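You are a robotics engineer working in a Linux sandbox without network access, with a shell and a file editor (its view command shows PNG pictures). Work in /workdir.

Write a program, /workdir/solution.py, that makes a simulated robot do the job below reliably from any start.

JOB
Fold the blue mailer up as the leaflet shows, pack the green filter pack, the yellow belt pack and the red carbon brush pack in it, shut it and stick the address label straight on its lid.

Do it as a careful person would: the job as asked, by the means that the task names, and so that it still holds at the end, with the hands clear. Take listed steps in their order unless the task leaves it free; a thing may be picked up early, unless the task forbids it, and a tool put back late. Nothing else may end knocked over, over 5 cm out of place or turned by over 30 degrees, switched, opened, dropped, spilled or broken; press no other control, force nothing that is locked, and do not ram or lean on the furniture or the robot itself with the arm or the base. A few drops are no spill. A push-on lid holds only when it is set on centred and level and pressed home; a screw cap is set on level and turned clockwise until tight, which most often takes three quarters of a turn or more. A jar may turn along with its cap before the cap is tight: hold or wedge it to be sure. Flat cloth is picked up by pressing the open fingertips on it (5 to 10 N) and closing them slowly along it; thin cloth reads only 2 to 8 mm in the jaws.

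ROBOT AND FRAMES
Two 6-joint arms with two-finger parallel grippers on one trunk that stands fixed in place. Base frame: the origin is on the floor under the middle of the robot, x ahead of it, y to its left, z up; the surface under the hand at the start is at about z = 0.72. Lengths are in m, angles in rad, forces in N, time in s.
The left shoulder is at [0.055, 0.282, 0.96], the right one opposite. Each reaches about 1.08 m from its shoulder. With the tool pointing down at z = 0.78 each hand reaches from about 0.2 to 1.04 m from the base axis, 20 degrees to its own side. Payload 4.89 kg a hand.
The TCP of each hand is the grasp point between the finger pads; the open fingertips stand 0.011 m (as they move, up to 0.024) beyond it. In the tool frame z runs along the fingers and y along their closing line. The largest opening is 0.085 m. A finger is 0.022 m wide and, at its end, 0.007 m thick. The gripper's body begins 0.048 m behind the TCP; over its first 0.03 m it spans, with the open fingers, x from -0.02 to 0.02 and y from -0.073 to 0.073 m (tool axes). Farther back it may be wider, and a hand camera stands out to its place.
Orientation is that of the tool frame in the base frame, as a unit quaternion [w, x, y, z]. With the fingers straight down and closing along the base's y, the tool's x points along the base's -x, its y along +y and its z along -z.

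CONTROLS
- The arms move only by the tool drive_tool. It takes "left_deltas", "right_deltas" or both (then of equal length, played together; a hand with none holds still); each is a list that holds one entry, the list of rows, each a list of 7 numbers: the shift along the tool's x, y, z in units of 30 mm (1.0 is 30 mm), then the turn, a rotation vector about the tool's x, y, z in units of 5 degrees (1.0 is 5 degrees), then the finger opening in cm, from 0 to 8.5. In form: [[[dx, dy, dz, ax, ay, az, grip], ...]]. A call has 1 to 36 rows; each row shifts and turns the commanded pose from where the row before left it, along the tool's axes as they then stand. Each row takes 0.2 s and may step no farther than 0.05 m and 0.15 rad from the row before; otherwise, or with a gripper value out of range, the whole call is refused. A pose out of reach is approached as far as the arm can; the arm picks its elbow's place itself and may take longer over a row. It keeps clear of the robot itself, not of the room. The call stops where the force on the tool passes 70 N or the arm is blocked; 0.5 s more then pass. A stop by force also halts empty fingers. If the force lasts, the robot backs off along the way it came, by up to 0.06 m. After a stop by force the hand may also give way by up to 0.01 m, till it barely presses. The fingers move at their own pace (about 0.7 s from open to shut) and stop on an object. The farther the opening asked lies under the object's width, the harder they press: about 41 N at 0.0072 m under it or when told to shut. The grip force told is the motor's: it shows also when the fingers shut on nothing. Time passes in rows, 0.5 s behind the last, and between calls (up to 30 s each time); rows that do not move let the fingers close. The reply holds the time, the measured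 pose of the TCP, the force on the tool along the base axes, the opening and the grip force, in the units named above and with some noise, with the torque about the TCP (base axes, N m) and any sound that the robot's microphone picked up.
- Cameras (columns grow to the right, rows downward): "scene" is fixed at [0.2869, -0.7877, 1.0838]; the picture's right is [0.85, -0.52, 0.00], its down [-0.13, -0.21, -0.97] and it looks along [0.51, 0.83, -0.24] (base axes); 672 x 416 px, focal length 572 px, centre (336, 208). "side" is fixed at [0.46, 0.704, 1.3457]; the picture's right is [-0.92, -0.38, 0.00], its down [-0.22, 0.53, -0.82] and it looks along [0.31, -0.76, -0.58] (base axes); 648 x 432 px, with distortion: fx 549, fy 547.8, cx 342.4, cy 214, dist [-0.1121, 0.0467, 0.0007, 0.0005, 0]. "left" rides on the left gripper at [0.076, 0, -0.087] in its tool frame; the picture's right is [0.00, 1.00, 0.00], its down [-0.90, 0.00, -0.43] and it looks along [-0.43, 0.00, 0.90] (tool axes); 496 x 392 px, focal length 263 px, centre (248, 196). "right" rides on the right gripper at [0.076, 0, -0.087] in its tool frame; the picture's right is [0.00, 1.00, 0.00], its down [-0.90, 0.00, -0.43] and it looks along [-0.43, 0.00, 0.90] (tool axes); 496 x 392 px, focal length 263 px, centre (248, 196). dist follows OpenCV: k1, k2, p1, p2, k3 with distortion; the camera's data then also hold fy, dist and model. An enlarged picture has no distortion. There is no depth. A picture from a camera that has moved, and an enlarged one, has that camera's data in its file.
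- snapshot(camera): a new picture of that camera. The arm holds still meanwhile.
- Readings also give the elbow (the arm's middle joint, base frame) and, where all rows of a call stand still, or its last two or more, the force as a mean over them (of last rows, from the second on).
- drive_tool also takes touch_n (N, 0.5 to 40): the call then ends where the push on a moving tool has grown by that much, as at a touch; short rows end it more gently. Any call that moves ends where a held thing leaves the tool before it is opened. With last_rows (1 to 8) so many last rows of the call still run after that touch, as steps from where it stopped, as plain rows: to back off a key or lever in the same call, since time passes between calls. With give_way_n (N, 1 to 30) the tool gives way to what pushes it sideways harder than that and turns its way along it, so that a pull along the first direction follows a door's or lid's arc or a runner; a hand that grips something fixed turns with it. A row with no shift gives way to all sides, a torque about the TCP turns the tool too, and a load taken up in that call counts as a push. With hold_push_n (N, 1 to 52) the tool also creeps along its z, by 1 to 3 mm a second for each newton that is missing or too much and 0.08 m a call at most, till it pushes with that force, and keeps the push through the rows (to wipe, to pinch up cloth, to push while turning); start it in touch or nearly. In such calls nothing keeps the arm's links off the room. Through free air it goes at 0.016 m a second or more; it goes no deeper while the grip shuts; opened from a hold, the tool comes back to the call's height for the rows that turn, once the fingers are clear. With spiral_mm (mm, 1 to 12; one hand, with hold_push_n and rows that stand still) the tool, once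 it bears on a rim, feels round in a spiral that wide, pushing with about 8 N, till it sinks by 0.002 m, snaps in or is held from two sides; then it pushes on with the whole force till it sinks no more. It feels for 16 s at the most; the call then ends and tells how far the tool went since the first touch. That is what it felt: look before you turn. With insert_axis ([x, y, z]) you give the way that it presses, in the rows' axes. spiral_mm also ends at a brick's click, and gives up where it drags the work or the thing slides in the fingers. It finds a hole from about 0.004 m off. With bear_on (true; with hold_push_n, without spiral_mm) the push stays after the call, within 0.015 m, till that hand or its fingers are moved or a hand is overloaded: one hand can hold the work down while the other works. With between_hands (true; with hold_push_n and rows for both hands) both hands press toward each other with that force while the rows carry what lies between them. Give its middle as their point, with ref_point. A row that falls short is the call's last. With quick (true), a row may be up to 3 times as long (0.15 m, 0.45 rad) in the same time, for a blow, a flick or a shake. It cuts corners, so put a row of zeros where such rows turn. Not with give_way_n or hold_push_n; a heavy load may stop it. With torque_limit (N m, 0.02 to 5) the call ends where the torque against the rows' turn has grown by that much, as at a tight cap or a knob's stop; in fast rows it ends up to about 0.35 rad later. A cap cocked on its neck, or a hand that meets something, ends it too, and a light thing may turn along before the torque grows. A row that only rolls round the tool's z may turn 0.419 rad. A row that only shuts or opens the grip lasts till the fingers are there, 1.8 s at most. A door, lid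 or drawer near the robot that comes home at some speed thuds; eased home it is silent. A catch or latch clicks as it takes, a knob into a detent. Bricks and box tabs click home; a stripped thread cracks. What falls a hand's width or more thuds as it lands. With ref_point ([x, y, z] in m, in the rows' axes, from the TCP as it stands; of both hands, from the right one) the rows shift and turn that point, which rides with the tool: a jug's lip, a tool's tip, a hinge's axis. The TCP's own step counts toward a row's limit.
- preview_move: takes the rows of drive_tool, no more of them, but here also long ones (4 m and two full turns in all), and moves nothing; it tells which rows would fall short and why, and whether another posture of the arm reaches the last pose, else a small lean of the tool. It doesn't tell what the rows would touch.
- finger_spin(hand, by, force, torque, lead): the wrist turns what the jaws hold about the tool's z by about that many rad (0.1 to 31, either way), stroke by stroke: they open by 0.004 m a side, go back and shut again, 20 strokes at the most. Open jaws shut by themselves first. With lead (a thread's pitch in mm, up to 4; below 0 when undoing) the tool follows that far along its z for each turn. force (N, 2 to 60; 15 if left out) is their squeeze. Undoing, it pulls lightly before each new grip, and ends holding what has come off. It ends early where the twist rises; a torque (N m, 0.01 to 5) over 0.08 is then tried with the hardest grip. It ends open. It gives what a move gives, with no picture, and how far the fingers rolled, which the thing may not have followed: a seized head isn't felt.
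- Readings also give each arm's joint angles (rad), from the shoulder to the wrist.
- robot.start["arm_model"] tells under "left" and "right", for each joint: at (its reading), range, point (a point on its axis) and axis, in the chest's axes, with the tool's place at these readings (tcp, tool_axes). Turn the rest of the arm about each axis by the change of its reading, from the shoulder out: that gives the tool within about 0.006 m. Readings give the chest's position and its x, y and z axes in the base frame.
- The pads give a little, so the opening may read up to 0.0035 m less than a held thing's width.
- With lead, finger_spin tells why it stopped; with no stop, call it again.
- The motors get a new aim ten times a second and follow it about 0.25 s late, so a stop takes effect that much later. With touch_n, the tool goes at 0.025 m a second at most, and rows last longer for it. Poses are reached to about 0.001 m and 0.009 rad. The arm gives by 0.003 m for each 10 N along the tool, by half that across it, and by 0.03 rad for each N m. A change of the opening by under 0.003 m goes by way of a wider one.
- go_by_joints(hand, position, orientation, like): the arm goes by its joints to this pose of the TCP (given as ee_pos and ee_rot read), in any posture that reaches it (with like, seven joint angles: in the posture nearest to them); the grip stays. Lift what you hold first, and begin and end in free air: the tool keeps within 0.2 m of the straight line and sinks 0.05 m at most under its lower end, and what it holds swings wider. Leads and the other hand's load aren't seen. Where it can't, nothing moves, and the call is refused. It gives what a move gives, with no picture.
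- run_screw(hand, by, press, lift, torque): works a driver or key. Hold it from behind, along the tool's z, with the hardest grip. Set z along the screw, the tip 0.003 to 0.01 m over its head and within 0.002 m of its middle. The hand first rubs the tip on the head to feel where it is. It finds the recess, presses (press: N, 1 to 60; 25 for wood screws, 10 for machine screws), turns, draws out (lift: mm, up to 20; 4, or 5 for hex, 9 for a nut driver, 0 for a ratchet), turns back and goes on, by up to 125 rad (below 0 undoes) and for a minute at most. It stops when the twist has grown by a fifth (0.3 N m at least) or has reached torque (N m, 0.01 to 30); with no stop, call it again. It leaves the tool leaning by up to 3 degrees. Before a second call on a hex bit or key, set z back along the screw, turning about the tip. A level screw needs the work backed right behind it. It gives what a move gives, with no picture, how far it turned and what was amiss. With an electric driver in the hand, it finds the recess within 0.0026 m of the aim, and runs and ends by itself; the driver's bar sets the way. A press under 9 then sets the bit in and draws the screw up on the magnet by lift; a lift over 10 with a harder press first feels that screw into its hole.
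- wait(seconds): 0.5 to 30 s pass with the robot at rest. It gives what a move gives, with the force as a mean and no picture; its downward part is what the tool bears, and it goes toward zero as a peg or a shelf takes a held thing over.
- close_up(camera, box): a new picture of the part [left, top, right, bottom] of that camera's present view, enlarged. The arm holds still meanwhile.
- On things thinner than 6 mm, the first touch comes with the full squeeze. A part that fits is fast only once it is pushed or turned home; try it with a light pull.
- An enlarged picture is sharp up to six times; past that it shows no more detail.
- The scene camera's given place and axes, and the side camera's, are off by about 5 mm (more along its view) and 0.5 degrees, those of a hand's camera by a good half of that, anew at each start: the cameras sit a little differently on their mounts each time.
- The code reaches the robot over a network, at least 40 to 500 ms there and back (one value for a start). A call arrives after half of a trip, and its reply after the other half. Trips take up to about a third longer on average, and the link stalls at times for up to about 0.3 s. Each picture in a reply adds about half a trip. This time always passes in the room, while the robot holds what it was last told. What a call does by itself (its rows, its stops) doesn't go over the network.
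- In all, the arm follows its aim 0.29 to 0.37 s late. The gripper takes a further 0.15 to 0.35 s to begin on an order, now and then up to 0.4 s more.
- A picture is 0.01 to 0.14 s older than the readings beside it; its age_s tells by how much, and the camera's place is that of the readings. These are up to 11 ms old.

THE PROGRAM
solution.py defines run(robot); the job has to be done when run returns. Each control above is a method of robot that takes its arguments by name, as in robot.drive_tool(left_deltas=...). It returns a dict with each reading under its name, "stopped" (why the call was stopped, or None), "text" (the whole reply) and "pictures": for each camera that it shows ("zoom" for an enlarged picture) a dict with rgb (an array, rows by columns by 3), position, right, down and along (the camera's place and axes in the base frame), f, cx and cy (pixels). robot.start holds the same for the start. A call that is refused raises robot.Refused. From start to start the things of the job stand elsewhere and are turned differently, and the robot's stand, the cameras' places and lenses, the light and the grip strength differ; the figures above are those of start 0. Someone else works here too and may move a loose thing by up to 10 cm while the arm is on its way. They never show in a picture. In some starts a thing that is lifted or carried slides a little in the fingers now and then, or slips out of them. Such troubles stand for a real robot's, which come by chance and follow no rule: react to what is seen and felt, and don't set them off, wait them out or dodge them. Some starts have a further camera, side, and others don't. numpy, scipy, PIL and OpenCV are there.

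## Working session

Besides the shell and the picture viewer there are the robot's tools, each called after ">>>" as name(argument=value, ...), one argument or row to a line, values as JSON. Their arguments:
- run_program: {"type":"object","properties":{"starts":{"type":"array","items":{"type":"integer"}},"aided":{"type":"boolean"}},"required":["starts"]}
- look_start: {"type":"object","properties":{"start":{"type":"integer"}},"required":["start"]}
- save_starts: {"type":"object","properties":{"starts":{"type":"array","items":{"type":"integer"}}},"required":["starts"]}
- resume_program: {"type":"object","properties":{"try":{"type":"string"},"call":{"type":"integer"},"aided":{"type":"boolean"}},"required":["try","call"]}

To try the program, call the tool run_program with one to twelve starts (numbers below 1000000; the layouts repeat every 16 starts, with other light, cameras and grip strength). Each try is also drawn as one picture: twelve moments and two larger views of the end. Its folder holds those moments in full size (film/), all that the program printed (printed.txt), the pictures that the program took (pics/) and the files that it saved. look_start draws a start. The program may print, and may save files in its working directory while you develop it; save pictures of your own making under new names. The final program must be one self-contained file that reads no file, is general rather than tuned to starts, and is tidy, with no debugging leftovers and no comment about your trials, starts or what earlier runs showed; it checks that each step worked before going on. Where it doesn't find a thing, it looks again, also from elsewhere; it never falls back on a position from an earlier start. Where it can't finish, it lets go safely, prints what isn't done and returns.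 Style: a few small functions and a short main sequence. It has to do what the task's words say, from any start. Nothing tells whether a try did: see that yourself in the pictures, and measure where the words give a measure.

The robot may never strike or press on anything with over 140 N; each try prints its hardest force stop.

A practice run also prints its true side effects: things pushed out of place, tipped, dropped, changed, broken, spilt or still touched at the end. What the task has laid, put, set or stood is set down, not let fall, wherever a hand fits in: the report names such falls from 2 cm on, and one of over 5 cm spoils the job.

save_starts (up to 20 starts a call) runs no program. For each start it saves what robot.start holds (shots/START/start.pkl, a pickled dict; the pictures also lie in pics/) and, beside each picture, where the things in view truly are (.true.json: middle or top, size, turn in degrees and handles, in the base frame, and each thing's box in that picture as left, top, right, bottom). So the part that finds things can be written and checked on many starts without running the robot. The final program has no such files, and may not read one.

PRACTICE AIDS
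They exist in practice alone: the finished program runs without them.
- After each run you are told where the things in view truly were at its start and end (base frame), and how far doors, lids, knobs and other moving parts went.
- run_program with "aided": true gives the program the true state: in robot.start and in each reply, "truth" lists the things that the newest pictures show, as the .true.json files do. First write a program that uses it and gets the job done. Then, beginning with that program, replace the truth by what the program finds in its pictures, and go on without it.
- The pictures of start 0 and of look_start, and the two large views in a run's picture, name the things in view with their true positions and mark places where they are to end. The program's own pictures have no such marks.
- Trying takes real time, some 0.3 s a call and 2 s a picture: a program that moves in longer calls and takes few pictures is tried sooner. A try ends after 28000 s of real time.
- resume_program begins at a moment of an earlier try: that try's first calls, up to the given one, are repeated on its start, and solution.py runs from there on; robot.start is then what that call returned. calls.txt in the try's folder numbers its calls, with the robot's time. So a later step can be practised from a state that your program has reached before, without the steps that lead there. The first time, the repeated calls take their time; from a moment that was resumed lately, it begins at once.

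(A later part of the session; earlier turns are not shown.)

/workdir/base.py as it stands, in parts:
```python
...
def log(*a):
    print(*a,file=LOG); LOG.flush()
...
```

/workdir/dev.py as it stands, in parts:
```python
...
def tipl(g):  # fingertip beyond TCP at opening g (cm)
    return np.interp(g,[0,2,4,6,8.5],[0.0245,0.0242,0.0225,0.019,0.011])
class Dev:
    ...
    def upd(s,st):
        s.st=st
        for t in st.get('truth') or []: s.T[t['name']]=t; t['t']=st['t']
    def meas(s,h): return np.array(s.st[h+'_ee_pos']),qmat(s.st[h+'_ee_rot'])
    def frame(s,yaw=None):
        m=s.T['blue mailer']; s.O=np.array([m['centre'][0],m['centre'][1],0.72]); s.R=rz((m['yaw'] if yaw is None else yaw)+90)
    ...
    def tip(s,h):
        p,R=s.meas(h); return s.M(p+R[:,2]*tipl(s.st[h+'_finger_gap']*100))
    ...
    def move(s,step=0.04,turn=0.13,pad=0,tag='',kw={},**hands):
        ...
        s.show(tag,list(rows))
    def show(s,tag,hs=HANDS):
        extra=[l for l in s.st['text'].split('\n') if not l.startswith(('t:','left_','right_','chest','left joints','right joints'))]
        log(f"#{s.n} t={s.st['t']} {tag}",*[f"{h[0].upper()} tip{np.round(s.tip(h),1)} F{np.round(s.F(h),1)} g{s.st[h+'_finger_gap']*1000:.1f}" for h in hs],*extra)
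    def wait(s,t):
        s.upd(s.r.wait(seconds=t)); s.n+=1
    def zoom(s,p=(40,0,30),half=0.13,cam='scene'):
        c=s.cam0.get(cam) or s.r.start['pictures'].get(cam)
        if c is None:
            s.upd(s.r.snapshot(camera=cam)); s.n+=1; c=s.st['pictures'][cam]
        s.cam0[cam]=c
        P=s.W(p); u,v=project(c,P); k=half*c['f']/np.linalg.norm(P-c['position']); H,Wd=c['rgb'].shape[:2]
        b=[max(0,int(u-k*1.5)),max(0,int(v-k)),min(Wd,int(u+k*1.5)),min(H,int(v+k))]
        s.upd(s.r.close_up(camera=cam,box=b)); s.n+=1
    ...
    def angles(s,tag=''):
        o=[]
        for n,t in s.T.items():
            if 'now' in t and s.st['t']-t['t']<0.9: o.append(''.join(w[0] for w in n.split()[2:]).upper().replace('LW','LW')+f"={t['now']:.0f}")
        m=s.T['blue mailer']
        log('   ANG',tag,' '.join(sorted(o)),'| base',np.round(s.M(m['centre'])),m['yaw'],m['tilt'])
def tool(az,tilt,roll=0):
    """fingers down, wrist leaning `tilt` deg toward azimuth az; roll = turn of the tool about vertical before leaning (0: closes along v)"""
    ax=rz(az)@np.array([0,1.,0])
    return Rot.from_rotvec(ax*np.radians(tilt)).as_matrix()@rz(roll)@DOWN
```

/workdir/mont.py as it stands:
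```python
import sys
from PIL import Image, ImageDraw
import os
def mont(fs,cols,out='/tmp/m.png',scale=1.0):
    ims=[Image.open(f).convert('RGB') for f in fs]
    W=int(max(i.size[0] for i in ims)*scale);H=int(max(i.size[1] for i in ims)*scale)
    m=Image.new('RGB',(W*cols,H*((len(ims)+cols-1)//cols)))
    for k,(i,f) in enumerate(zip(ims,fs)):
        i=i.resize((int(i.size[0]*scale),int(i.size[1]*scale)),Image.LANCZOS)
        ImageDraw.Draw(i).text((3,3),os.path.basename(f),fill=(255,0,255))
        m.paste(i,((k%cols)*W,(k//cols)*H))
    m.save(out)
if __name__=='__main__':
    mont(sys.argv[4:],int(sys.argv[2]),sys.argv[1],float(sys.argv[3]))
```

>>> run_program(
  starts=[0],
  aided=true,
)

```text
start 0: the program crashed; ended at 14 s after 8 calls; force stops 0; side effects: spares mailer is still touched; spares mailer front is still touched; picture: runs/004_start0/film.png
truly, at the start (base frame, m): blue mailer middle [0.676, -0.041, 0.721], turned -92.0 degrees; green filter pack middle [0.752, 0.267, 0.729], turned -176.0 degrees; blue mailer inside top [0.68, -0.041, 0.723], turned -92.0 degrees; yellow belt pack middle [0.934, 0.267, 0.728], turned 32.0 degrees; red carbon brush pack middle [0.905, 0.148, 0.729], turned -23.0 degrees; address label middle [0.806, -0.305, 0.795], turned -128.0 degrees; blue mailer left inner wall middle [0.684, 0.158, 0.721], turned to 0.0 degrees (shut 90.0, open 0.0); blue mailer left wall top middle [0.683, 0.124, 0.721], turned to 0.0 degrees (shut 90.0, open 0.0); blue mailer left outer wall middle [0.682, 0.089, 0.721], turned to -0.0 degrees (shut 90.0, open 0.0); blue mailer left front ear middle [0.597, 0.081, 0.721], turned to -0.0 degrees (shut 90.0, open 0.0); blue mailer right inner wall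 middle [0.667, -0.239, 0.721], turned to 0.0 degrees (shut 90.0, open 0.0); blue mailer right wall top middle [0.669, -0.205, 0.721], turned to 0.0 degrees (shut 90.0, open 0.0); blue mailer left back ear middle [0.765, 0.074, 0.721], turned to 0.0 degrees (shut 90.0, open 0.0); label feeder middle [0.844, -0.335, 0.757], turned -128.0 degrees; blue mailer right outer wall middle [0.67, -0.17, 0.721], turned to -0.0 degrees (shut 90.0, open 0.0); blue mailer right front ear middle [0.587, -0.155, 0.721], turned to -0.0 degrees (shut 90.0, open 0.0)
truly, at the end (base frame, m): blue mailer middle [0.676, -0.041, 0.721], turned -93.0 degrees; green filter pack middle [0.752, 0.267, 0.729], turned -176.0 degrees; blue mailer inside top [0.68, -0.041, 0.723], turned -93.0 degrees; yellow belt pack middle [0.934, 0.267, 0.728], turned 32.0 degrees; red carbon brush pack middle [0.905, 0.148, 0.729], turned -23.0 degrees; address label middle [0.806, -0.305, 0.795], turned -128.0 degrees; blue mailer left outer wall middle [0.682, 0.089, 0.722], turned to 0.0 degrees (shut 90.0, open 0.0); blue mailer front wall middle [0.592, -0.037, 0.721], turned to -0.0 degrees (shut 90.0, open 0.0); blue mailer left back ear middle [0.765, 0.074, 0.722], turned to 0.0 degrees (shut 90.0, open 0.0); blue mailer right front ear middle [0.588, -0.156, 0.721], turned to 0.0 degrees (shut 90.0, open 0.0); blue mailer left wall top middle [0.684, 0.124, 0.722], turned to -0.0 degrees (shut 90.0, open 0.0); blue mailer back wall middle [0.762, -0.045, 0.722], turned to 0.0 degrees (shut 90.0, open 0.0); blue mailer left front ear middle [0.598, 0.081, 0.722], turned to 0.0 degrees (shut 90.0, open 0.0); blue mailer left inner wall middle [0.685, 0.158, 0.722], turned to -0.0 degrees (shut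 90.0, open 0.0); blue mailer right outer wall middle [0.671, -0.171, 0.722], turned to 0.0 degrees (shut 90.0, open 0.0); blue mailer left lid wing middle [0.85, 0.062, 0.722], turned to 0.0 degrees (shut 90.0, open 0.0)
truly, parts that move: blue mailer left inner wall turns from 90 (shut) to 0 (open) degrees: 0 at the start, 0 to 0 on the way, -0 at the end; blue mailer left wall top turns from 90 (shut) to 0 (open) degrees: 0 at the start, 0 to 0 on the way, -0 at the end; blue mailer left outer wall turns from 90 (shut) to 0 (open) degrees: -0 at the start, -0 to -0 on the way, 0 at the end; blue mailer left front ear turns from 90 (shut) to 0 (open) degrees: -0 at the start, -0 to -0 on the way, 0 at the end; blue mailer right inner wall turns from 90 (shut) to 0 (open) degrees: 0 at the start, 0 to 0 on the way, 0 at the end; blue mailer right wall top turns from 90 (shut) to 0 (open) degrees: 0 at the start, 0 to 0 on the way, 0 at the end; blue mailer left back ear turns from 90 (shut) to 0 (open) degrees: 0 at the start, 0 to 0 on the way, 0 at the end; blue mailer right outer wall turns from 90 (shut) to 0 (open) degrees: -0 at the start, -0 to -0 on the way, 0 at the end
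Traceback (most recent call last):
  File "solution.py", line 13, in run
    d.zoom((-80,0,30),0.1)
    ~~~~~~^^^^^^^^^^^^^^^^
  File "<string>", line 54, in zoom
  File "<string>", line 14, in upd
KeyError: 't'
```

```bash
cd /workdir; R=$(ls -d runs/* | tail -1); echo $R; cat $R/log.txt
```

```text
runs/004_start0
#1 t=3.7  L tip[19.2 60.7 60.9] F[-0.   0.2  0.8] g0.0 R tip[-128.2  -48.4   59.7] F[-0.3 -0.2 -0.1] g0.0
#2 t=4.8  L tip[18.4 61.  12.9] F[ 0.4  0.  -0.4] g0.0 R tip[-126.7  -50.    12.3] F[-0.2 -0.6 -0.5] g0.0
#3 t=6.5 touch L tip[20.1 60.8  8.8] F[-0.4  0.8  1.6] g0.0 stopped in row 6 (left hand): the force on the tool changed by as much as was asked; the commanded pose now lies on the row's line, as far along as the tool got
#4 t=8.0 press L tip[20.2 60.7  8.5] F[0.2 1.3 6.3] g0.0
#5 t=9.5 same L tip[20.2 60.7  8.5] F[-0.3  2.   6.2] g0.0
#6 t=10.8  R tip[-127.8  -49.2    0. ] F[-1.3  0.6 -0.5] g0.0
#6 t=10.8 both L tip[20.2 60.7  8.5] F[0.2 1.8 6.1] g0.0 R tip[-127.8  -49.2    0. ] F[-1.3  0.6 -0.5] g0.0
#7 t=13.3 edge R tip[-120.2  -49.8    1.8] F[0.1 0.3 1.8] g0.0 stopped in row 9 (right hand): the force on the tool changed by as much as was asked; the commanded pose now lies on the row's line, as far along as the tool got
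```

```bash
cd /workdir; python3 - <<'E'
s=open('dev.py').read()
s=s.replace("""        s.st=st
        for t in st.get('truth') or []: s.T[t['name']]=t; t['t']=st['t']""","""        if 't' in st: s.st=st
        s.pics=st['pictures']
        for t in st.get('truth') or []: s.T[t['name']]=t; t['t']=s.st['t']""").replace("c=s.st['pictures'][cam]","c=s.pics[cam]")
open('dev.py','w').write(s)
E
cat > solution.py <<'E'
exec(open('/workdir/dev.py').read())
def run(robot):
    d=Dev(robot); d.frame(-92.3)
    RL=tool(80,35,90); RR=tool(-90,0,90)
    d.move(left=[((20,60,60),RL,0)],right=[((-132,-50,60),RR,0)],pad=2)
    d.move(left=((20,60,14),RL),right=((-132,-50,12),RR))
    d.move(left=((20,60,-5),RL),step=0.002,kw=dict(touch_n=8),tag='touch')
    d.move(left=((20,60,d.tip('left')[2]-7),RL),pad=3,tag='press')
    d.move(right=((-132,-50,-1),RR),pad=2); d.show('both')
    d.zoom((-120,-50,5),0.03)
    for u in (-127,-125,-124,-123,-122,-121):
        d.move(right=((u,-50,-1),RR),pad=3)
    d.zoom((-120,-50,5),0.03)
    u0=-123
    r=63
    for a in (3,6,10,15,20,30,40,50,60,70,80,90):
        A=np.radians(a)
        d.move(right=((u0+1+r*(1-np.cos(A))-1.5*np.sin(A),-50,min(r*np.sin(A)-1,35)),RR),step=0.003,pad=3,tag=f'a={a}')
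        d.zoom((-80,0,30),0.1); d.angles()
    d.move(right=((-135,-50,35),RR),pad=3)
    d.zoom((-80,0,30),0.1); d.angles()
    d.wait(5); d.zoom((-80,0,30),0.1); d.angles()
    d.wait(20); d.zoom((-80,0,30),0.1); d.angles()
E
cat > last.sh <<'E'
R=$(ls -d /workdir/runs/* | tail -1); echo $R; cut -c1-${1:-230} $R/log.txt
E
chmod +x last.sh
```

```text
(no output)
```

>>> run_program(
  starts=[0],
  aided=true,
)

```text
start 0: the program ran to its end; ended at 72 s after 43 calls; force stops 0; side effects: spares mailer is still touched; picture: runs/005_start0/film.png
truly, at the start (base frame, m): blue mailer middle [0.676, -0.041, 0.721], turned -92.0 degrees; green filter pack middle [0.752, 0.267, 0.729], turned -176.0 degrees; blue mailer inside top [0.68, -0.041, 0.723], turned -92.0 degrees; yellow belt pack middle [0.934, 0.267, 0.728], turned 32.0 degrees; red carbon brush pack middle [0.905, 0.148, 0.729], turned -23.0 degrees; address label middle [0.806, -0.305, 0.795], turned -128.0 degrees; blue mailer left inner wall middle [0.684, 0.158, 0.721], turned to 0.0 degrees (shut 90.0, open 0.0); blue mailer left wall top middle [0.683, 0.124, 0.721], turned to 0.0 degrees (shut 90.0, open 0.0); blue mailer left outer wall middle [0.682, 0.089, 0.721], turned to -0.0 degrees (shut 90.0, open 0.0); blue mailer left front ear middle [0.597, 0.081, 0.721], turned to -0.0 degrees (shut 90.0, open 0.0); blue mailer right inner wall middle [0.667, -0.239, 0.721], turned to 0.0 degrees (shut 90.0, open 0.0); blue mailer right wall top middle [0.669, -0.205, 0.721], turned to 0.0 degrees (shut 90.0, open 0.0); blue mailer left back ear middle [0.765, 0.074, 0.721], turned to 0.0 degrees (shut 90.0, open 0.0); label feeder middle [0.844, -0.335, 0.757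], turned -128.0 degrees; blue mailer right outer wall middle [0.67, -0.17, 0.721], turned to -0.0 degrees (shut 90.0, open 0.0); blue mailer right front ear middle [0.587, -0.155, 0.721], turned to -0.0 degrees (shut 90.0, open 0.0)
truly, at the end (base frame, m): blue mailer middle [0.677, -0.041, 0.721], turned -92.0 degrees; green filter pack middle [0.752, 0.267, 0.729], turned -176.0 degrees; blue mailer inside top [0.681, -0.041, 0.723], turned -92.0 degrees; yellow belt pack middle [0.934, 0.267, 0.728], turned 32.0 degrees; red carbon brush pack middle [0.905, 0.148, 0.729], turned -23.0 degrees; address label middle [0.806, -0.305, 0.795], turned -128.0 degrees; blue mailer left outer wall middle [0.682, 0.089, 0.722], turned to 0.0 degrees (shut 90.0, open 0.0); blue mailer left back ear middle [0.766, 0.074, 0.722], turned to 0.0 degrees (shut 90.0, open 0.0); blue mailer front wall middle [0.592, -0.038, 0.722], turned to 0.9 degrees (shut 90.0, open 0.0); blue mailer left wall top middle [0.684, 0.124, 0.722], turned to -0.0 degrees (shut 90.0, open 0.0); blue mailer back wall middle [0.762, -0.045, 0.721], turned to 0.0 degrees (shut 90.0, open 0.0); blue mailer right front ear middle [0.589, -0.156, 0.722], turned to -0.0 degrees (shut 90.0, open 0.0); blue mailer left front ear middle [0.598, 0.081, 0.722], turned to 0.0 degrees (shut 90.0, open 0.0); blue mailer left inner wall middle [0.685, 0.158, 0.722], turned to -0.0 degrees (shut 90.0, open 0.0); blue mailer left lid wing middle [0.85, 0.062, 0.721], turned to 0.0 degrees (shut 90.0, open 0.0); blue mailer right outer wall middle [0.672, -0.171, 0.722], turned to -0.0 degrees (shut 90.0, open 0.0)
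truly, parts that move: blue mailer left inner wall turns from 90 (shut) to 0 (open) degrees: 0 at the start, 0 to 0 on the way, -0 at the end; blue mailer left wall top turns from 90 (shut) to 0 (open) degrees: 0 at the start, 0 to 0 on the way, -0 at the end; blue mailer left outer wall turns from 90 (shut) to 0 (open) degrees: -0 at the start, -0 to -0 on the way, 0 at the end; blue mailer left front ear turns from 90 (shut) to 0 (open) degrees: -0 at the start, -0 to -0 on the way, 0 at the end; blue mailer right inner wall turns from 90 (shut) to 0 (open) degrees: 0 at the start, 0 to 0 on the way, 0 at the end; blue mailer right wall top turns from 90 (shut) to 0 (open) degrees: 0 at the start, 0 to 0 on the way, -0 at the end; blue mailer left back ear turns from 90 (shut) to 0 (open) degrees: 0 at the start, 0 to 0 on the way, 0 at the end; blue mailer right outer wall turns from 90 (shut) to 0 (open) degrees: -0 at the start, -0 to -0 on the way, -0 at the end
```

```bash
cd /workdir; ./last.sh;R=$(ls -d runs/* | tail -1); python3 mont.py /tmp/m.png 3 0.7 $(ls $R/pics/*zoom.png | sed -n '1p;2p;4p;7p;14p;15p')
```

```text
/workdir/runs/005_start0
#1 t=3.7  L tip[19.3 60.4 60.2] F[-0.   0.2  0.8] g0.0 R tip[-132.4  -48.4   59.9] F[-0.3 -0.2 -0.1] g0.0
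#2 t=4.8  L tip[18.7 61.6 14.7] F[ 0.5  0.3 -1.1] g0.0 R tip[-130.8  -50.2   12. ] F[-0.9 -0.2 -0.5] g0.0
#3 t=6.8 touch L tip[20.1 60.7  8.7] F[1.1 0.6 1.8] g0.0 stopped in row 7 (left hand): the force on the tool changed by as much as was asked; the commanded pose now lies on the row's line, as far along as the tool got
#4 t=8.3 press L tip[20.1 60.7  8.3] F[-2.6  1.6 14.6] g0.0
#5 t=9.6  R tip[-131.2  -50.    -0.8] F[-0.3  0.6 -0.2] g0.0
#5 t=9.6 both L tip[20.1 60.7  8.3] F[-3.2  1.3 15.2] g0.0 R tip[-131.2  -50.    -0.8] F[-0.3  0.6 -0.2] g0.0
#7 t=11.3  R tip[-126.5  -49.4   -1.7] F[-0.3  0.7 -0.7] g0.0
#8 t=12.8  R tip[-124.8  -49.5   -1.2] F[ 0.3 -1.   0.1] g0.0
#9 t=14.3  R tip[-124.1  -49.9   -0.9] F[-0.2 -0.3  0.6] g0.0
#10 t=15.8  R tip[-123.   -49.5   -0.8] F[-0.4 -0.7 -0.5] g0.0
#11 t=17.3  R tip[-122.3  -50.2   -0.5] F[-0.5  0.1  0.1] g0.0
#12 t=18.8  R tip[-122.1  -49.9   -1.1] F[-1.5 -0.5  2.4] g0.0
#14 t=20.6 a=3 R tip[-121.4  -49.4    2. ] F[-0.1 -0.8  0. ] g0.0
   ANG  BW=0 FW=1 LBE=0 LFE=0 LIW=-0 LLW=0 LOW=0 LWT=-0 RFE=-0 ROW=-0 | base [1. 0. 1.] -92.0 0
#16 t=22.5 a=6 R tip[-120.9  -50.     4.8] F[-0.5 -0.2 -0.4] g0.0
   ANG  BW=0 FW=1 LBE=0 LFE=0 LIW=-0 LLW=0 LOW=0 LWT=-0 RFE=-0 ROW=-0 | base [1. 0. 1.] -92.0 0
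#18 t=24.4 a=10 R tip[-120.8  -49.2    9.7] F[-0.7  0.5  0. ] g0.0
   ANG  BW=0 FW=1 LBE=0 LFE=0 LIW=-0 LLW=0 LOW=0 LWT=-0 RFE=-0 ROW=-0 | base [1. 0. 1.] -92.0 0
#20 t=26.3 a=15 R tip[-120.   -50.1   15.4] F[-0.6 -0.  -0.3] g0.0
   ANG  BW=0 FW=1 LBE=0 LFE=0 LIW=-0 LLW=0 LOW=0 LWT=-0 RFE=-0 ROW=-0 | base [1. 0. 1.] -92.0 0
#22 t=28.2 a=20 R tip[-118.1  -50.2   20.5] F[ 0.5 -0.1 -0.3] g0.0
   ANG  BW=0 FW=1 LBE=0 LFE=0 LIW=-0 LLW=0 LOW=0 LWT=-0 RFE=-0 ROW=-0 | base [1. 0. 1.] -92.0 0
#24 t=30.5 a=30 R tip[-113.6  -50.3   30.1] F[0.1 0.9 0.1] g0.0
   ANG  BW=0 FW=1 LBE=0 LFE=0 LIW=-0 LLW=0 LOW=0 LWT=-0 RFE=-0 ROW=-0 | base [1. 0. 1.] -92.0 0
#26 t=32.6 a=40 R tip[-107.9  -49.4   34.9] F[-0.1 -0.6  0.3] g0.0
   ANG  BW=0 FW=1 LBE=0 LFE=0 LIW=-0 LLW=0 LOW=0 LWT=-0 RFE=-0 ROW=-0 | base [1. 0. 1.] -92.0 0
#28 t=34.7 a=50 R tip[-100.9  -49.7   34.8] F[-0.5 -0.  -0.2] g0.0
   ANG  BW=0 FW=1 LBE=0 LFE=0 LIW=-0 LLW=0 LOW=0 LWT=-0 RFE=-0 ROW=-0 | base [1. 0. 1.] -92.0 0
#30 t=36.8 a=60 R tip[-91.7 -49.9  35.1] F[-0.5  0.3  0.8] g0.0
   ANG  BW=0 FW=1 LBE=0 LFE=0 LIW=-0 LLW=0 LOW=0 LWT=-0 RFE=-0 ROW=-0 | base [1. 0. 1.] -92.0 0
#32 t=39.1 a=70 R tip[-81.6 -50.6  34. ] F[-0.3 -0.2  0.3] g0.0
   ANG  BW=0 FW=1 LBE=0 LFE=0 LIW=-0 LOW=0 LWT=-0 RFE=-0 ROW=-0 RWT=-0 | base [1. 0. 1.] -92.0 0
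#34 t=41.4 a=80 R tip[-70.9 -50.8  34.4] F[-0.1 -0.1 -0.8] g0.0
   ANG  BW=0 FW=1 LBE=0 LFE=0 LIW=-0 LOW=0 LWT=-0 RFE=-0 ROW=-0 RWT=-0 | base [1. 0. 1.] -92.0 0
#36 t=43.6 a=90 R tip[-60.4 -50.4  34.5] F[-0.4 -0.   0.9] g0.0
   ANG  BW=0 FW=1 LBE=0 LFE=0 LIW=-0 LOW=0 LWT=-0 RFE=-0 ROW=-0 RWT=-0 | base [1. 0. 1.] -92.0 0
#38 t=45.5  R tip[-133.1  -51.5   35.7] F[ 0.3 -0.6  0.1] g0.0
   ANG  BW=0 FW=1 LBE=0 LFE=0 LIW=-0 LLW=0 LOW=0 LWT=-0 RFE=-0 ROW=-0 | base [1. 0. 1.] -92.0 0
   ANG  BW=0 FW=1 LBE=0 LFE=0 LIW=-0 LLW=0 LOW=0 LWT=-0 RFE=-0 ROW=-0 | base [1. 0. 1.] -92.0 0
   ANG  BW=0 FW=1 LBE=0 LFE=0 LIW=-0 LLW=0 LOW=0 LWT=-0 RFE=-0 ROW=-0 | base [1. 0. 1.] -92.0 0
```

View /tmp/m.png

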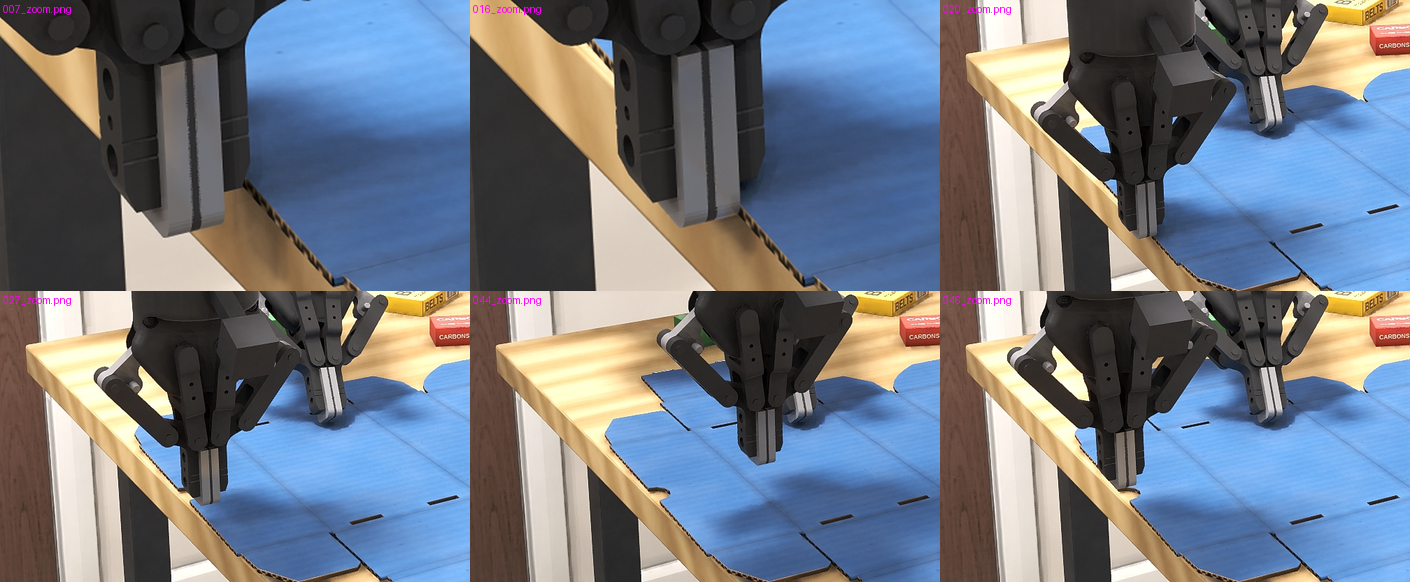

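```bash
cd /workdir; cat > solution.py <<'E'
exec(open('/workdir/dev.py').read())
def run(robot):
    d=Dev(robot); d.frame(-92.3)
    RL=tool(90,35,90); RR=tool(-90,0,90)
    d.move(left=[((5,45,60),RL,7)],right=[((-132,-35,60),RR,0)],pad=2)
    d.move(left=((5,45,14),RL),right=((-132,-35,12),RR))
    d.move(left=((5,45,-5),RL),step=0.002,kw=dict(touch_n=8),tag='touch')
    d.move(left=((5,45,d.tip('left')[2]-12),RL),pad=3,tag='press')
    d.move(right=((-132,-35,-3),RR),pad=2); d.show('both')
    for u in (-124,-122,-120,-118,-116):
        d.move(right=((u,-35,-3),RR),pad=3)
    d.zoom((-120,-35,5),0.03)
    u0=-116
    r=63
    for a in (2,4,6,10,15,20,30,40,50,60,70,80,90):
        A=np.radians(a)
        d.move(right=((u0-6*min(a/45,1)+r*(1-np.cos(A))-1.5*np.sin(A),-35,min(r*np.sin(A)-3,35)),RR),step=0.003,pad=3,tag=f'a={a}')
        d.zoom((-80,0,30),0.08); d.angles()
    d.move(right=((-135,-35,35),RR),pad=3)
    d.zoom((-80,0,30),0.1); d.angles()
    d.wait(5); d.zoom((-80,0,30),0.1); d.angles()
    d.wait(20); d.zoom((-80,0,30),0.1); d.angles()
E
python3 - <<'E'
s=open('/workdir/dev.py').read()
s=s.replace("s.st['t']-t['t']<0.9:","s.st['t']-t['t']<0.9 and (abs(t['now'])>1.5):")
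s=s.replace("""*extra)""","""*[e[:70] for e in extra])""")
open('/workdir/dev.py','w').write(s)
E
```

```text
(no output)
```

>>> run_program(
  starts=[0],
  aided=true,
)

```text
start 0: the program ran to its end; ended at 73 s after 43 calls; force stops 0; side effects: spares mailer is still touched; picture: runs/006_start0/film.png
truly, at the start (base frame, m): blue mailer middle [0.676, -0.041, 0.721], turned -92.0 degrees; green filter pack middle [0.752, 0.267, 0.729], turned -176.0 degrees; blue mailer inside top [0.68, -0.041, 0.723], turned -92.0 degrees; yellow belt pack middle [0.934, 0.267, 0.728], turned 32.0 degrees; red carbon brush pack middle [0.905, 0.148, 0.729], turned -23.0 degrees; address label middle [0.806, -0.305, 0.795], turned -128.0 degrees; blue mailer left inner wall middle [0.684, 0.158, 0.721], turned to 0.0 degrees (shut 90.0, open 0.0); blue mailer left wall top middle [0.683, 0.124, 0.721], turned to 0.0 degrees (shut 90.0, open 0.0); blue mailer left outer wall middle [0.682, 0.089, 0.721], turned to -0.0 degrees (shut 90.0, open 0.0); blue mailer left front ear middle [0.597, 0.081, 0.721], turned to -0.0 degrees (shut 90.0, open 0.0); blue mailer right inner wall middle [0.667, -0.239, 0.721], turned to 0.0 degrees (shut 90.0, open 0.0); blue mailer right wall top middle [0.669, -0.205, 0.721], turned to 0.0 degrees (shut 90.0, open 0.0); blue mailer left back ear middle [0.765, 0.074, 0.721], turned to 0.0 degrees (shut 90.0, open 0.0); label feeder middle [0.844, -0.335, 0.757], turned -128.0 degrees; blue mailer right outer wall middle [0.67, -0.17, 0.721], turned to -0.0 degrees (shut 90.0, open 0.0); blue mailer right front ear middle [0.587, -0.155, 0.721], turned to -0.0 degrees (shut 90.0, open 0.0)
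truly, at the end (base frame, m): blue mailer middle [0.678, -0.041, 0.721], turned -92.0 degrees; green filter pack middle [0.752, 0.267, 0.729], turned -176.0 degrees; blue mailer inside top [0.682, -0.041, 0.723], turned -92.0 degrees; yellow belt pack middle [0.934, 0.267, 0.728], turned 32.0 degrees; red carbon brush pack middle [0.905, 0.148, 0.729], turned -23.0 degrees; address label middle [0.806, -0.305, 0.795], turned -128.0 degrees; blue mailer left outer wall middle [0.682, 0.089, 0.722], turned to 0.0 degrees (shut 90.0, open 0.0); blue mailer front wall middle [0.593, -0.038, 0.722], turned to 0.0 degrees (shut 90.0, open 0.0); blue mailer back wall middle [0.763, -0.044, 0.721], turned to 0.0 degrees (shut 90.0, open 0.0); blue mailer left back ear middle [0.765, 0.075, 0.722], turned to 0.0 degrees (shut 90.0, open 0.0); blue mailer left front ear middle [0.598, 0.08, 0.722], turned to 0.0 degrees (shut 90.0, open 0.0); blue mailer left wall top middle [0.683, 0.124, 0.722], turned to -0.0 degrees (shut 90.0, open 0.0); blue mailer right front ear middle [0.59, -0.156, 0.722], turned to 0.0 degrees (shut 90.0, open 0.0); blue mailer left inner wall middle [0.685, 0.158, 0.722], turned to -0.0 degrees (shut 90.0, open 0.0); blue mailer lid middle [0.846, -0.047, 0.722], turned to -0.0 degrees (shut 90.0, open 0.0); blue mailer right outer wall middle [0.673, -0.171, 0.722], turned to 0.2 degrees (shut 90.0, open 0.0)
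truly, parts that move: blue mailer left inner wall turns from 90 (shut) to 0 (open) degrees: 0 at the start, 0 to 0 on the way, -0 at the end; blue mailer left wall top turns from 90 (shut) to 0 (open) degrees: 0 at the start, 0 to 0 on the way, -0 at the end; blue mailer left outer wall turns from 90 (shut) to 0 (open) degrees: -0 at the start, -0 to -0 on the way, 0 at the end; blue mailer left front ear turns from 90 (shut) to 0 (open) degrees: -0 at the start, -0 to -0 on the way, 0 at the end; blue mailer right inner wall turns from 90 (shut) to 0 (open) degrees: 0 at the start, 0 to 0 on the way, 0 at the end; blue mailer right wall top turns from 90 (shut) to 0 (open) degrees: 0 at the start, 0 to 0 on the way, -0 at the end; blue mailer left back ear turns from 90 (shut) to 0 (open) degrees: 0 at the start, 0 to 0 on the way, 0 at the end; blue mailer right outer wall turns from 90 (shut) to 0 (open) degrees: -0 at the start, -0 to 0.2 on the way, 0.2 at the end
```

```bash
cd /workdir; ./last.sh;R=$(ls -d runs/* | tail -1); python3 mont.py /tmp/m.png 3 0.7 $(ls $R/pics/*zoom.png | sed -n '1p;4p;7p;9p;14p;15p')
```

```text
/workdir/runs/006_start0
#1 t=3.7  L tip[ 3.9 45.8 60.5] F[-0.   0.2  0.8] g70.2 R tip[-132.5  -33.6   60.7] F[-0.3 -0.2 -0.1] g0.0
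#2 t=4.9  L tip[ 3.5 46.4 14.2] F[ 0.5  0.  -0.8] g70.2 R tip[-130.9  -35.7   12.2] F[ 0.  -0.6 -0.7] g0.0
#3 t=6.8 touch L tip[ 5.5 45.5  9.6] F[-0.1  0.6  0.8] g70.2 stopped in row 6 (left hand): the force on the tool changed by as much
#4 t=8.9 press L tip[ 5.7 45.7  9.2] F[-1.4  1.6 24.2] g72.1
#5 t=10.2  R tip[-131.5  -34.8   -2.4] F[ 0.6 -0.2 -0.1] g0.0
#5 t=10.2 both L tip[ 5.7 45.7  9.2] F[-2.3  1.3 23.9] g72.1 R tip[-131.5  -34.8   -2.4] F[ 0.6 -0.2 -0.1] g0.0
#6 t=11.7  R tip[-124.3  -35.4   -2.8] F[ 0.2 -0.4 -0.3] g0.0
#7 t=13.2  R tip[-122.4  -34.5   -2.6] F[-0.6  0.7  0.3] g0.0
#8 t=14.7  R tip[-122.   -34.6   -2.7] F[-3.9 -0.6  2. ] g0.0
#9 t=16.2  R tip[-121.3  -34.9   -2.6] F[-6.6  0.6 -0.3] g0.0
#10 t=17.7  R tip[-121.3  -35.    -2.6] F[-9.4  0.   2.6] g0.0
#12 t=19.4 a=2 R tip[-121.2  -35.    -2.4] F[-8.8  0.6 -1.7] g0.0
   ANG   | base [1. 0. 1.] -92.0 0
#14 t=21.0 a=4 R tip[-120.   -35.6    1. ] F[-6.7 -0.2 -0.3] g0.0
   ANG  FW=3 | base [2. 0. 1.] -92.0 0
#16 t=22.7 a=6 R tip[-119.9  -35.9    2.7] F[-7.1 -0.7 -0.7] g0.0
   ANG  FW=5 | base [2. 0. 1.] -92.0 0
#18 t=24.6 a=10 R tip[-119.3  -35.4    6.9] F[-4.6 -1.5 -1.6] g0.0
   ANG  FW=8 | base [2. 0. 1.] -92.0 0
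#20 t=26.5 a=15 R tip[-116.2  -35.    13.8] F[ 0.  -0.4  0.3] g0.0
   ANG   | base [2. 0. 1.] -92.0 0
#22 t=28.4 a=20 R tip[-114.6  -34.9   19.1] F[ 0.5 -0.3  0.2] g0.0
   ANG   | base [2. 0. 1.] -92.0 0
#24 t=30.7 a=30 R tip[-111.5  -35.1   28.6] F[ 0.1 -0.4  0. ] g0.0
   ANG   | base [2. 0. 1.] -92.0 0
#26 t=32.8 a=40 R tip[-107.   -34.8   35.5] F[-0.1 -0.7 -0.7] g0.0
   ANG   | base [2. 0. 1.] -92.0 0
#28 t=34.9 a=50 R tip[-100.5  -34.4   35.5] F[-0.5  0.4 -0.9] g0.0
   ANG   | base [2. 0. 1.] -92.0 0
#30 t=37.0 a=60 R tip[-91.7 -35.5  35.5] F[ 1.1 -0.1  0. ] g0.0
   ANG   | base [2. 0. 1.] -92.0 0
#32 t=39.3 a=70 R tip[-81.3 -36.   34.6] F[-0.   0.2 -0.5] g0.0
   ANG   | base [2. 0. 1.] -92.0 0
#34 t=41.5 a=80 R tip[-71.  -35.9  35.2] F[-0.1 -0.1 -0.6] g0.0
   ANG   | base [2. 0. 1.] -92.0 0
#36 t=43.8 a=90 R tip[-59.7 -35.5  34.9] F[-0.7  0.1  0.6] g0.0
   ANG   | base [2. 0. 1.] -92.0 0
#38 t=45.8  R tip[-132.9  -37.2   36.5] F[ 0.5  0.  -0.2] g0.0
   ANG   | base [2. 0. 1.] -92.0 0
   ANG   | base [2. 0. 1.] -92.0 0
   ANG   | base [2. 0. 1.] -92.0 0
```

View /tmp/m.png

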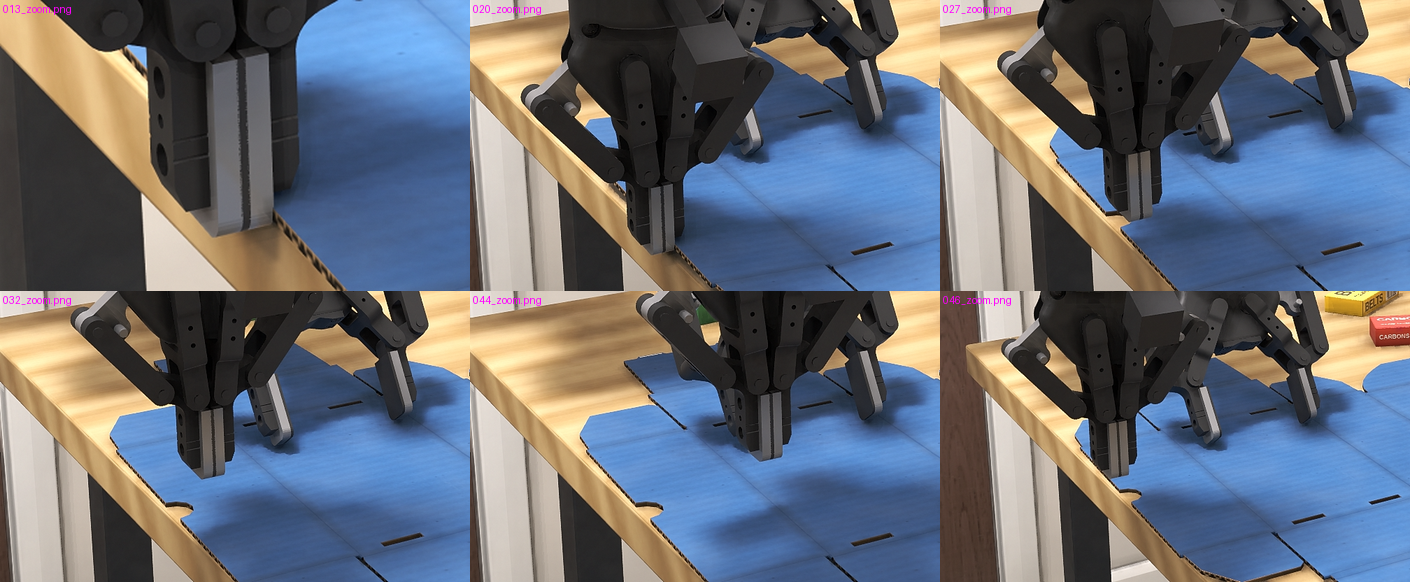

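```bash
cd /workdir; cat > solution.py <<'E'
exec(open('/workdir/dev.py').read())
def run(robot):
    d=Dev(robot); d.frame(-92.3)
    for az,t,roll,g in ((0,0,0,0),(-90,30,90,0),(-90,30,0,0),(-90,50,0,0),(-90,50,90,0),(0,0,0,8.5),(0,0,0,6),(0,0,0,3)):
        R=tool(az,t,roll); P=np.array([-60,-300,0])
        d.move(right=(P+[0,0,30],R,g),pad=2,tag='skip')
        d.move(right=(P+[0,0,-5],R),step=0.003,kw=dict(touch_n=5),tag='skip')
        d.move(right=(P+[0,0,d.tip('right')[2]-2],R),pad=2,tag=f'cal {az} {t} {roll} {g}')
        d.move(right=(P+[0,0,30],R,g),tag='skip')
    RL=tool(90,35,90); RR=tool(-90,0,90)
    d.move(left=[((5,45,60),RL,7)],right=[((-132,-35,60),RR,0)],pad=2,tag='skip')
    d.move(left=((5,45,14),RL),right=((-132,-35,12),RR),tag='skip')
    d.move(left=((5,45,-4),RL),pad=3,tag='press')
    d.move(right=[((-132,-35,0),RR),((-114,-35,0),RR)],step=0.005,pad=2)
    r=63
    for a in (4,8,12,16,20,30,40,50,60,70,80,90):
        A=np.radians(a)
        pre=np.interp(a,[0,20,45],[10,10,1])
        d.move(right=((-123.7+pre+r*(1-np.cos(A))-np.interp(a,[0,90],[0,10]),-35,min(r*np.sin(A),np.interp(a,[20,45,90],[22,38,50]))),RR),step=0.003,pad=5,tag=f'a={a}')
        d.zoom((-80,0,30),0.08); d.angles()
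    d.move(right=((-135,-35,50),RR),pad=3)
    d.zoom((-80,0,30),0.1); d.angles()
    d.wait(5); d.zoom((-80,0,30),0.1); d.angles()
    d.wait(20); d.zoom((-80,0,30),0.1); d.angles()
E
sed -i "s/    def show(s,tag,hs=HANDS):/    def show(s,tag,hs=HANDS):\n        if tag=='skip' and not (s.st['stopped'] and 'as was asked' not in s.st['text']): return/" dev.py
```

```text
(no output)
```

>>> run_program(
  starts=[0],
  aided=true,
)

```text
start 0: the program ran to its end; ended at 131 s after 66 calls; force stops 0; side effects: spares mailer is still touched; picture: runs/007_start0/film.png
truly, at the start (base frame, m): blue mailer middle [0.676, -0.041, 0.721], turned -92.0 degrees; green filter pack middle [0.752, 0.267, 0.729], turned -176.0 degrees; blue mailer inside top [0.68, -0.041, 0.723], turned -92.0 degrees; yellow belt pack middle [0.934, 0.267, 0.728], turned 32.0 degrees; red carbon brush pack middle [0.905, 0.148, 0.729], turned -23.0 degrees; address label middle [0.806, -0.305, 0.795], turned -128.0 degrees; blue mailer left inner wall middle [0.684, 0.158, 0.721], turned to 0.0 degrees (shut 90.0, open 0.0); blue mailer left wall top middle [0.683, 0.124, 0.721], turned to 0.0 degrees (shut 90.0, open 0.0); blue mailer left outer wall middle [0.682, 0.089, 0.721], turned to -0.0 degrees (shut 90.0, open 0.0); blue mailer left front ear middle [0.597, 0.081, 0.721], turned to -0.0 degrees (shut 90.0, open 0.0); blue mailer right inner wall middle [0.667, -0.239, 0.721], turned to 0.0 degrees (shut 90.0, open 0.0); blue mailer right wall top middle [0.669, -0.205, 0.721], turned to 0.0 degrees (shut 90.0, open 0.0); blue mailer left back ear middle [0.765, 0.074, 0.721], turned to 0.0 degrees (shut 90.0, open 0.0); label feeder middle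 [0.844, -0.335, 0.757], turned -128.0 degrees; blue mailer right outer wall middle [0.67, -0.17, 0.721], turned to -0.0 degrees (shut 90.0, open 0.0); blue mailer right front ear middle [0.587, -0.155, 0.721], turned to -0.0 degrees (shut 90.0, open 0.0)
truly, at the end (base frame, m): blue mailer middle [0.676, -0.041, 0.721], turned -92.0 degrees; green filter pack middle [0.752, 0.267, 0.729], turned -176.0 degrees; blue mailer inside top [0.68, -0.041, 0.723], turned -92.0 degrees; yellow belt pack middle [0.934, 0.267, 0.728], turned 32.0 degrees; red carbon brush pack middle [0.905, 0.148, 0.729], turned -23.0 degrees; address label middle [0.806, -0.305, 0.795], turned -128.0 degrees; blue mailer left outer wall middle [0.682, 0.089, 0.722], turned to 0.0 degrees (shut 90.0, open 0.0); blue mailer front wall middle [0.592, -0.037, 0.722], turned to 0.0 degrees (shut 90.0, open 0.0); blue mailer back wall middle [0.761, -0.044, 0.721], turned to 0.0 degrees (shut 90.0, open 0.0); blue mailer left back ear middle [0.765, 0.074, 0.722], turned to 0.0 degrees (shut 90.0, open 0.0); blue mailer left front ear middle [0.598, 0.081, 0.722], turned to 0.0 degrees (shut 90.0, open 0.0); blue mailer left wall top middle [0.683, 0.124, 0.722], turned to -0.0 degrees (shut 90.0, open 0.0); blue mailer right front ear middle [0.588, -0.155, 0.722], turned to 0.0 degrees (shut 90.0, open 0.0); blue mailer left inner wall middle [0.685, 0.158, 0.722], turned to -0.0 degrees (shut 90.0, open 0.0); blue mailer lid middle [0.845, -0.048, 0.722], turned to -0.0 degrees (shut 90.0, open 0.0); blue mailer left lid wing middle [0.849, 0.062, 0.721], turned to 0.0 degrees (shut 90.0, open 0.0)
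truly, parts that move: blue mailer left inner wall turns from 90 (shut) to 0 (open) degrees: 0 at the start, 0 to 0 on the way, -0 at the end; blue mailer left wall top turns from 90 (shut) to 0 (open) degrees: 0 at the start, 0 to 0 on the way, -0 at the end; blue mailer left outer wall turns from 90 (shut) to 0 (open) degrees: -0 at the start, -0 to -0 on the way, 0 at the end; blue mailer left front ear turns from 90 (shut) to 0 (open) degrees: -0 at the start, -0 to -0 on the way, 0 at the end; blue mailer right inner wall turns from 90 (shut) to 0 (open) degrees: 0 at the start, 0 to 0 on the way, 0 at the end; blue mailer right wall top turns from 90 (shut) to 0 (open) degrees: 0 at the start, 0 to 0 on the way, -0 at the end; blue mailer left back ear turns from 90 (shut) to 0 (open) degrees: 0 at the start, 0 to 0 on the way, 0 at the end; blue mailer right outer wall turns from 90 (shut) to 0 (open) degrees: -0 at the start, -0 to -0 on the way, 0 at the end
```

```bash
cd /workdir; ./last.sh;R=$(ls -d runs/* | tail -1); python3 mont.py /tmp/m.png 3 0.7 $(ls $R/pics/*zoom.png | sed -n '3p;5p;7p;9p;12p;15p')
```

```text
/workdir/runs/007_start0
#3 t=6.9 cal 0 0 0 0 R tip[ -59.7 -299.6   -0.7] F[-0.   2.7  4.7] g0.0
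#7 t=15.6 cal -90 30 90 0 R tip[ -59.8 -300.8    4.8] F[-0.3 -2.4  5.1] g0.0
#11 t=24.5 cal -90 30 0 0 R tip[ -60.4 -299.7    1.4] F[0.3 3.8 5.5] g0.0
#15 t=31.3 cal -90 50 0 0 R tip[ -60.2 -300.1    4. ] F[0.1 0.7 7.4] g0.0
#19 t=39.8 cal -90 50 90 0 R tip[ -60.  -300.1    8.2] F[-0.3  2.5  6.2] g0.0
#23 t=49.0 cal 0 0 0 8.5 R tip[ -59.9 -300.5   -0.5] F[0.3 1.6 5.3] g85.7
#27 t=55.6 cal 0 0 0 6 R tip[ -60.3 -300.2    0.1] F[-0.7  2.1  4.9] g60.8
#31 t=62.3 cal 0 0 0 3 R tip[ -60.  -299.7    0.1] F[-2.2 -1.1  5.8] g30.1
#35 t=70.1 press L tip[ 5.3 44.9  8.9] F[-5.  -0.1 30.2] g72.0
#36 t=72.6  R tip[-116.6  -35.1    2.1] F[-3.9 -0.8  6. ] g0.0
#37 t=74.7 a=4 R tip[-116.3  -35.6    3.8] F[ 0.3 -0.7 -0.2] g0.0
   ANG   | base [0. 0. 1.] -92.0 0
#39 t=76.9 a=8 R tip[-115.4  -35.7    8.8] F[-0.8 -0.3  0.6] g0.0
   ANG   | base [0. 0. 1.] -92.0 0
#41 t=79.2 a=12 R tip[-115.2  -35.3   12.6] F[ 0.1  1.4 -0.6] g0.0
   ANG   | base [0. 0. 1.] -92.0 0
#43 t=81.5 a=16 R tip[-113.5  -36.1   17.4] F[0.2 0.8 0.9] g0.0
   ANG   | base [0. 0. 1.] -92.0 0
#45 t=83.8 a=20 R tip[-112.9  -35.4   21.7] F[-0.1 -1.   0.4] g0.0
   ANG   | base [0. 0. 1.] -92.0 0
#47 t=86.3 a=30 R tip[-113.9  -35.4   28. ] F[-1.5  0.2  0.6] g0.0
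   ANG   | base [0. 0. 1.] -92.0 0
#49 t=88.8 a=40 R tip[-112.3  -35.5   34.4] F[0.3 0.1 0.4] g0.0
   ANG   | base [0. 0. 1.] -92.0 0
#51 t=91.3 a=50 R tip[-107.6  -36.2   38.7] F[-0.7 -0.9 -0.3] g0.0
   ANG   | base [0. 0. 1.] -92.0 0
#53 t=93.8 a=60 R tip[-99.5 -35.   41.5] F[-0.2  0.1 -0.4] g0.0
   ANG   | base [0. 0. 1.] -92.0 0
#55 t=96.5 a=70 R tip[-91.2 -34.9  44.1] F[0.3 0.2 0.5] g0.0
   ANG   | base [0. 0. 1.] -92.0 0
#57 t=99.2 a=80 R tip[-80.8 -35.8  48. ] F[-0.4  0.1 -0.4] g0.0
   ANG   | base [0. 0. 1.] -92.0 0
#59 t=101.8 a=90 R tip[-70.4 -35.9  50.2] F[ 0.1 -0.8 -0.5] g0.0
   ANG   | base [0. 0. 1.] -92.0 0
#61 t=103.7  R tip[-135.8  -36.7   50.6] F[-0.7 -0.5  0.5] g0.0
   ANG   | base [0. 0. 1.] -92.0 0
   ANG   | base [0. 0. 1.] -92.0 0
   ANG   | base [0. 0. 1.] -92.0 0
```

View /tmp/m.png

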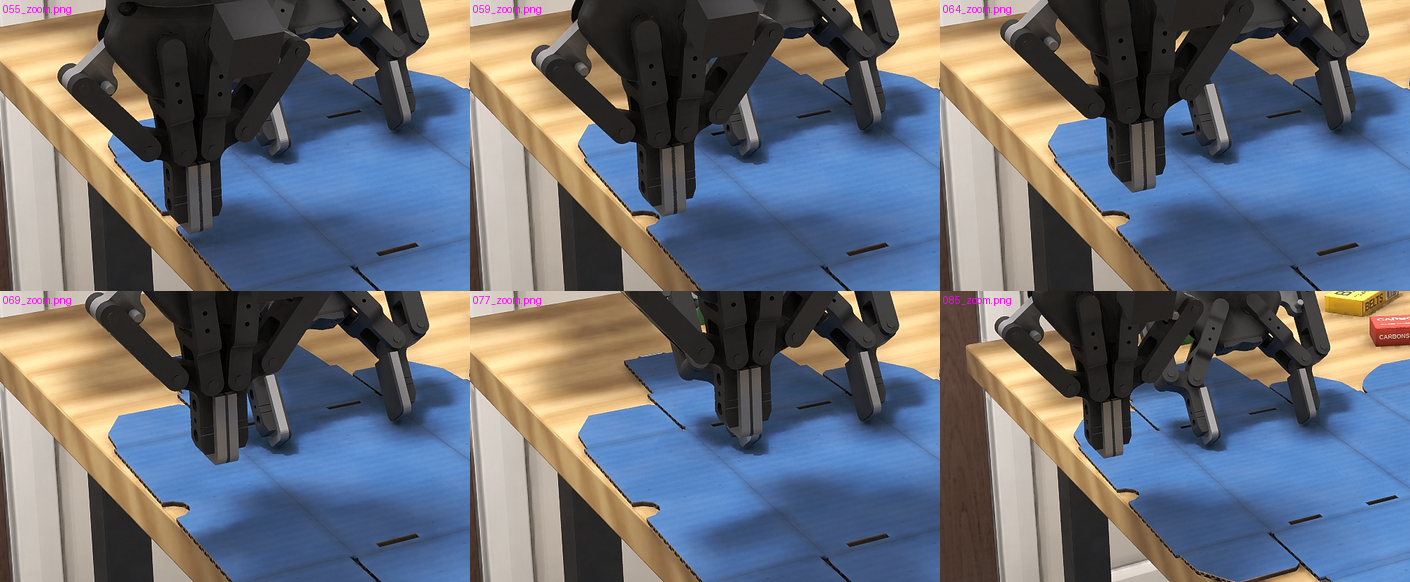

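```bash
cd /workdir; sed -i 's/\[0.0245,0.0242,0.0225,0.019,0.011\]/[0.0238,0.0238,0.0224,0.019,0.0107]/' dev.py
cat >> dev.py <<'E'
def pad(Rm,g,edge,side):
    """tip-middle that puts the inner lower edge of the pad on side (+1/-1 along tool y) at point edge (mm)"""
    return np.array(edge,float)-Rm[:,1]*side*g*5
E
cat > solution.py <<'E'
exec(open('/workdir/dev.py').read())
def run(robot):
    d=Dev(robot); d.frame(-92.3)
    RL=tool(90,35,90); RR=tool(180,7,90); g=4   # tool y = -u : +y finger is the near one
    P=lambda u,z: (pad(RR,g,(u,-45,z),1),RR,g)
    d.move(left=[((5,55,60),RL,7)],right=[P(-132,60)],pad=2,tag='skip')
    d.move(left=((5,55,14),RL),tag='skip')
    d.move(left=((5,55,5),RL),pad=2,tag='press')
    d.move(left=((25,55,5),RL),step=0.005,pad=2,tag='drag')
    d.move(left=((25,55,14),RL),pad=2,tag='up')
    d.zoom((-80,0,30),0.08); d.angles(); d.frame(-92.3)
    d.move(left=[((5,55,14),RL),((5,55,-4),RL)],pad=2,tag='press')
    d.move(right=[P(-121,12),P(-121,-0.5)],pad=2)
    d.move(right=[P(-109,-0.5)],step=0.004,pad=2)
    d.zoom((-115,-45,10),0.03)
    r=63
    for a in (4,8,12,16,20,30,40,50,60,70,80,90):
        A=np.radians(a)
        pre=np.interp(a,[0,20,45],[8,8,1])
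        d.move(right=P(-116.7+pre+r*(1-np.cos(A))-np.interp(a,[0,90],[0,2]),min(r*np.sin(A),np.interp(a,[20,45,90],[22,38,50]))),step=0.003,pad=6,tag=f'a={a}')
        d.zoom((-80,0,30),0.08); d.angles()
    d.move(right=P(-90,50),pad=3)
    d.zoom((-80,0,30),0.1); d.angles()
    d.move(right=(P(-100,70)[0],RR,8.5),pad=3)
    d.zoom((-80,0,30),0.1); d.angles()
    d.wait(20); d.zoom((-80,0,30),0.1); d.angles()
E
```

```text
(no output)
```

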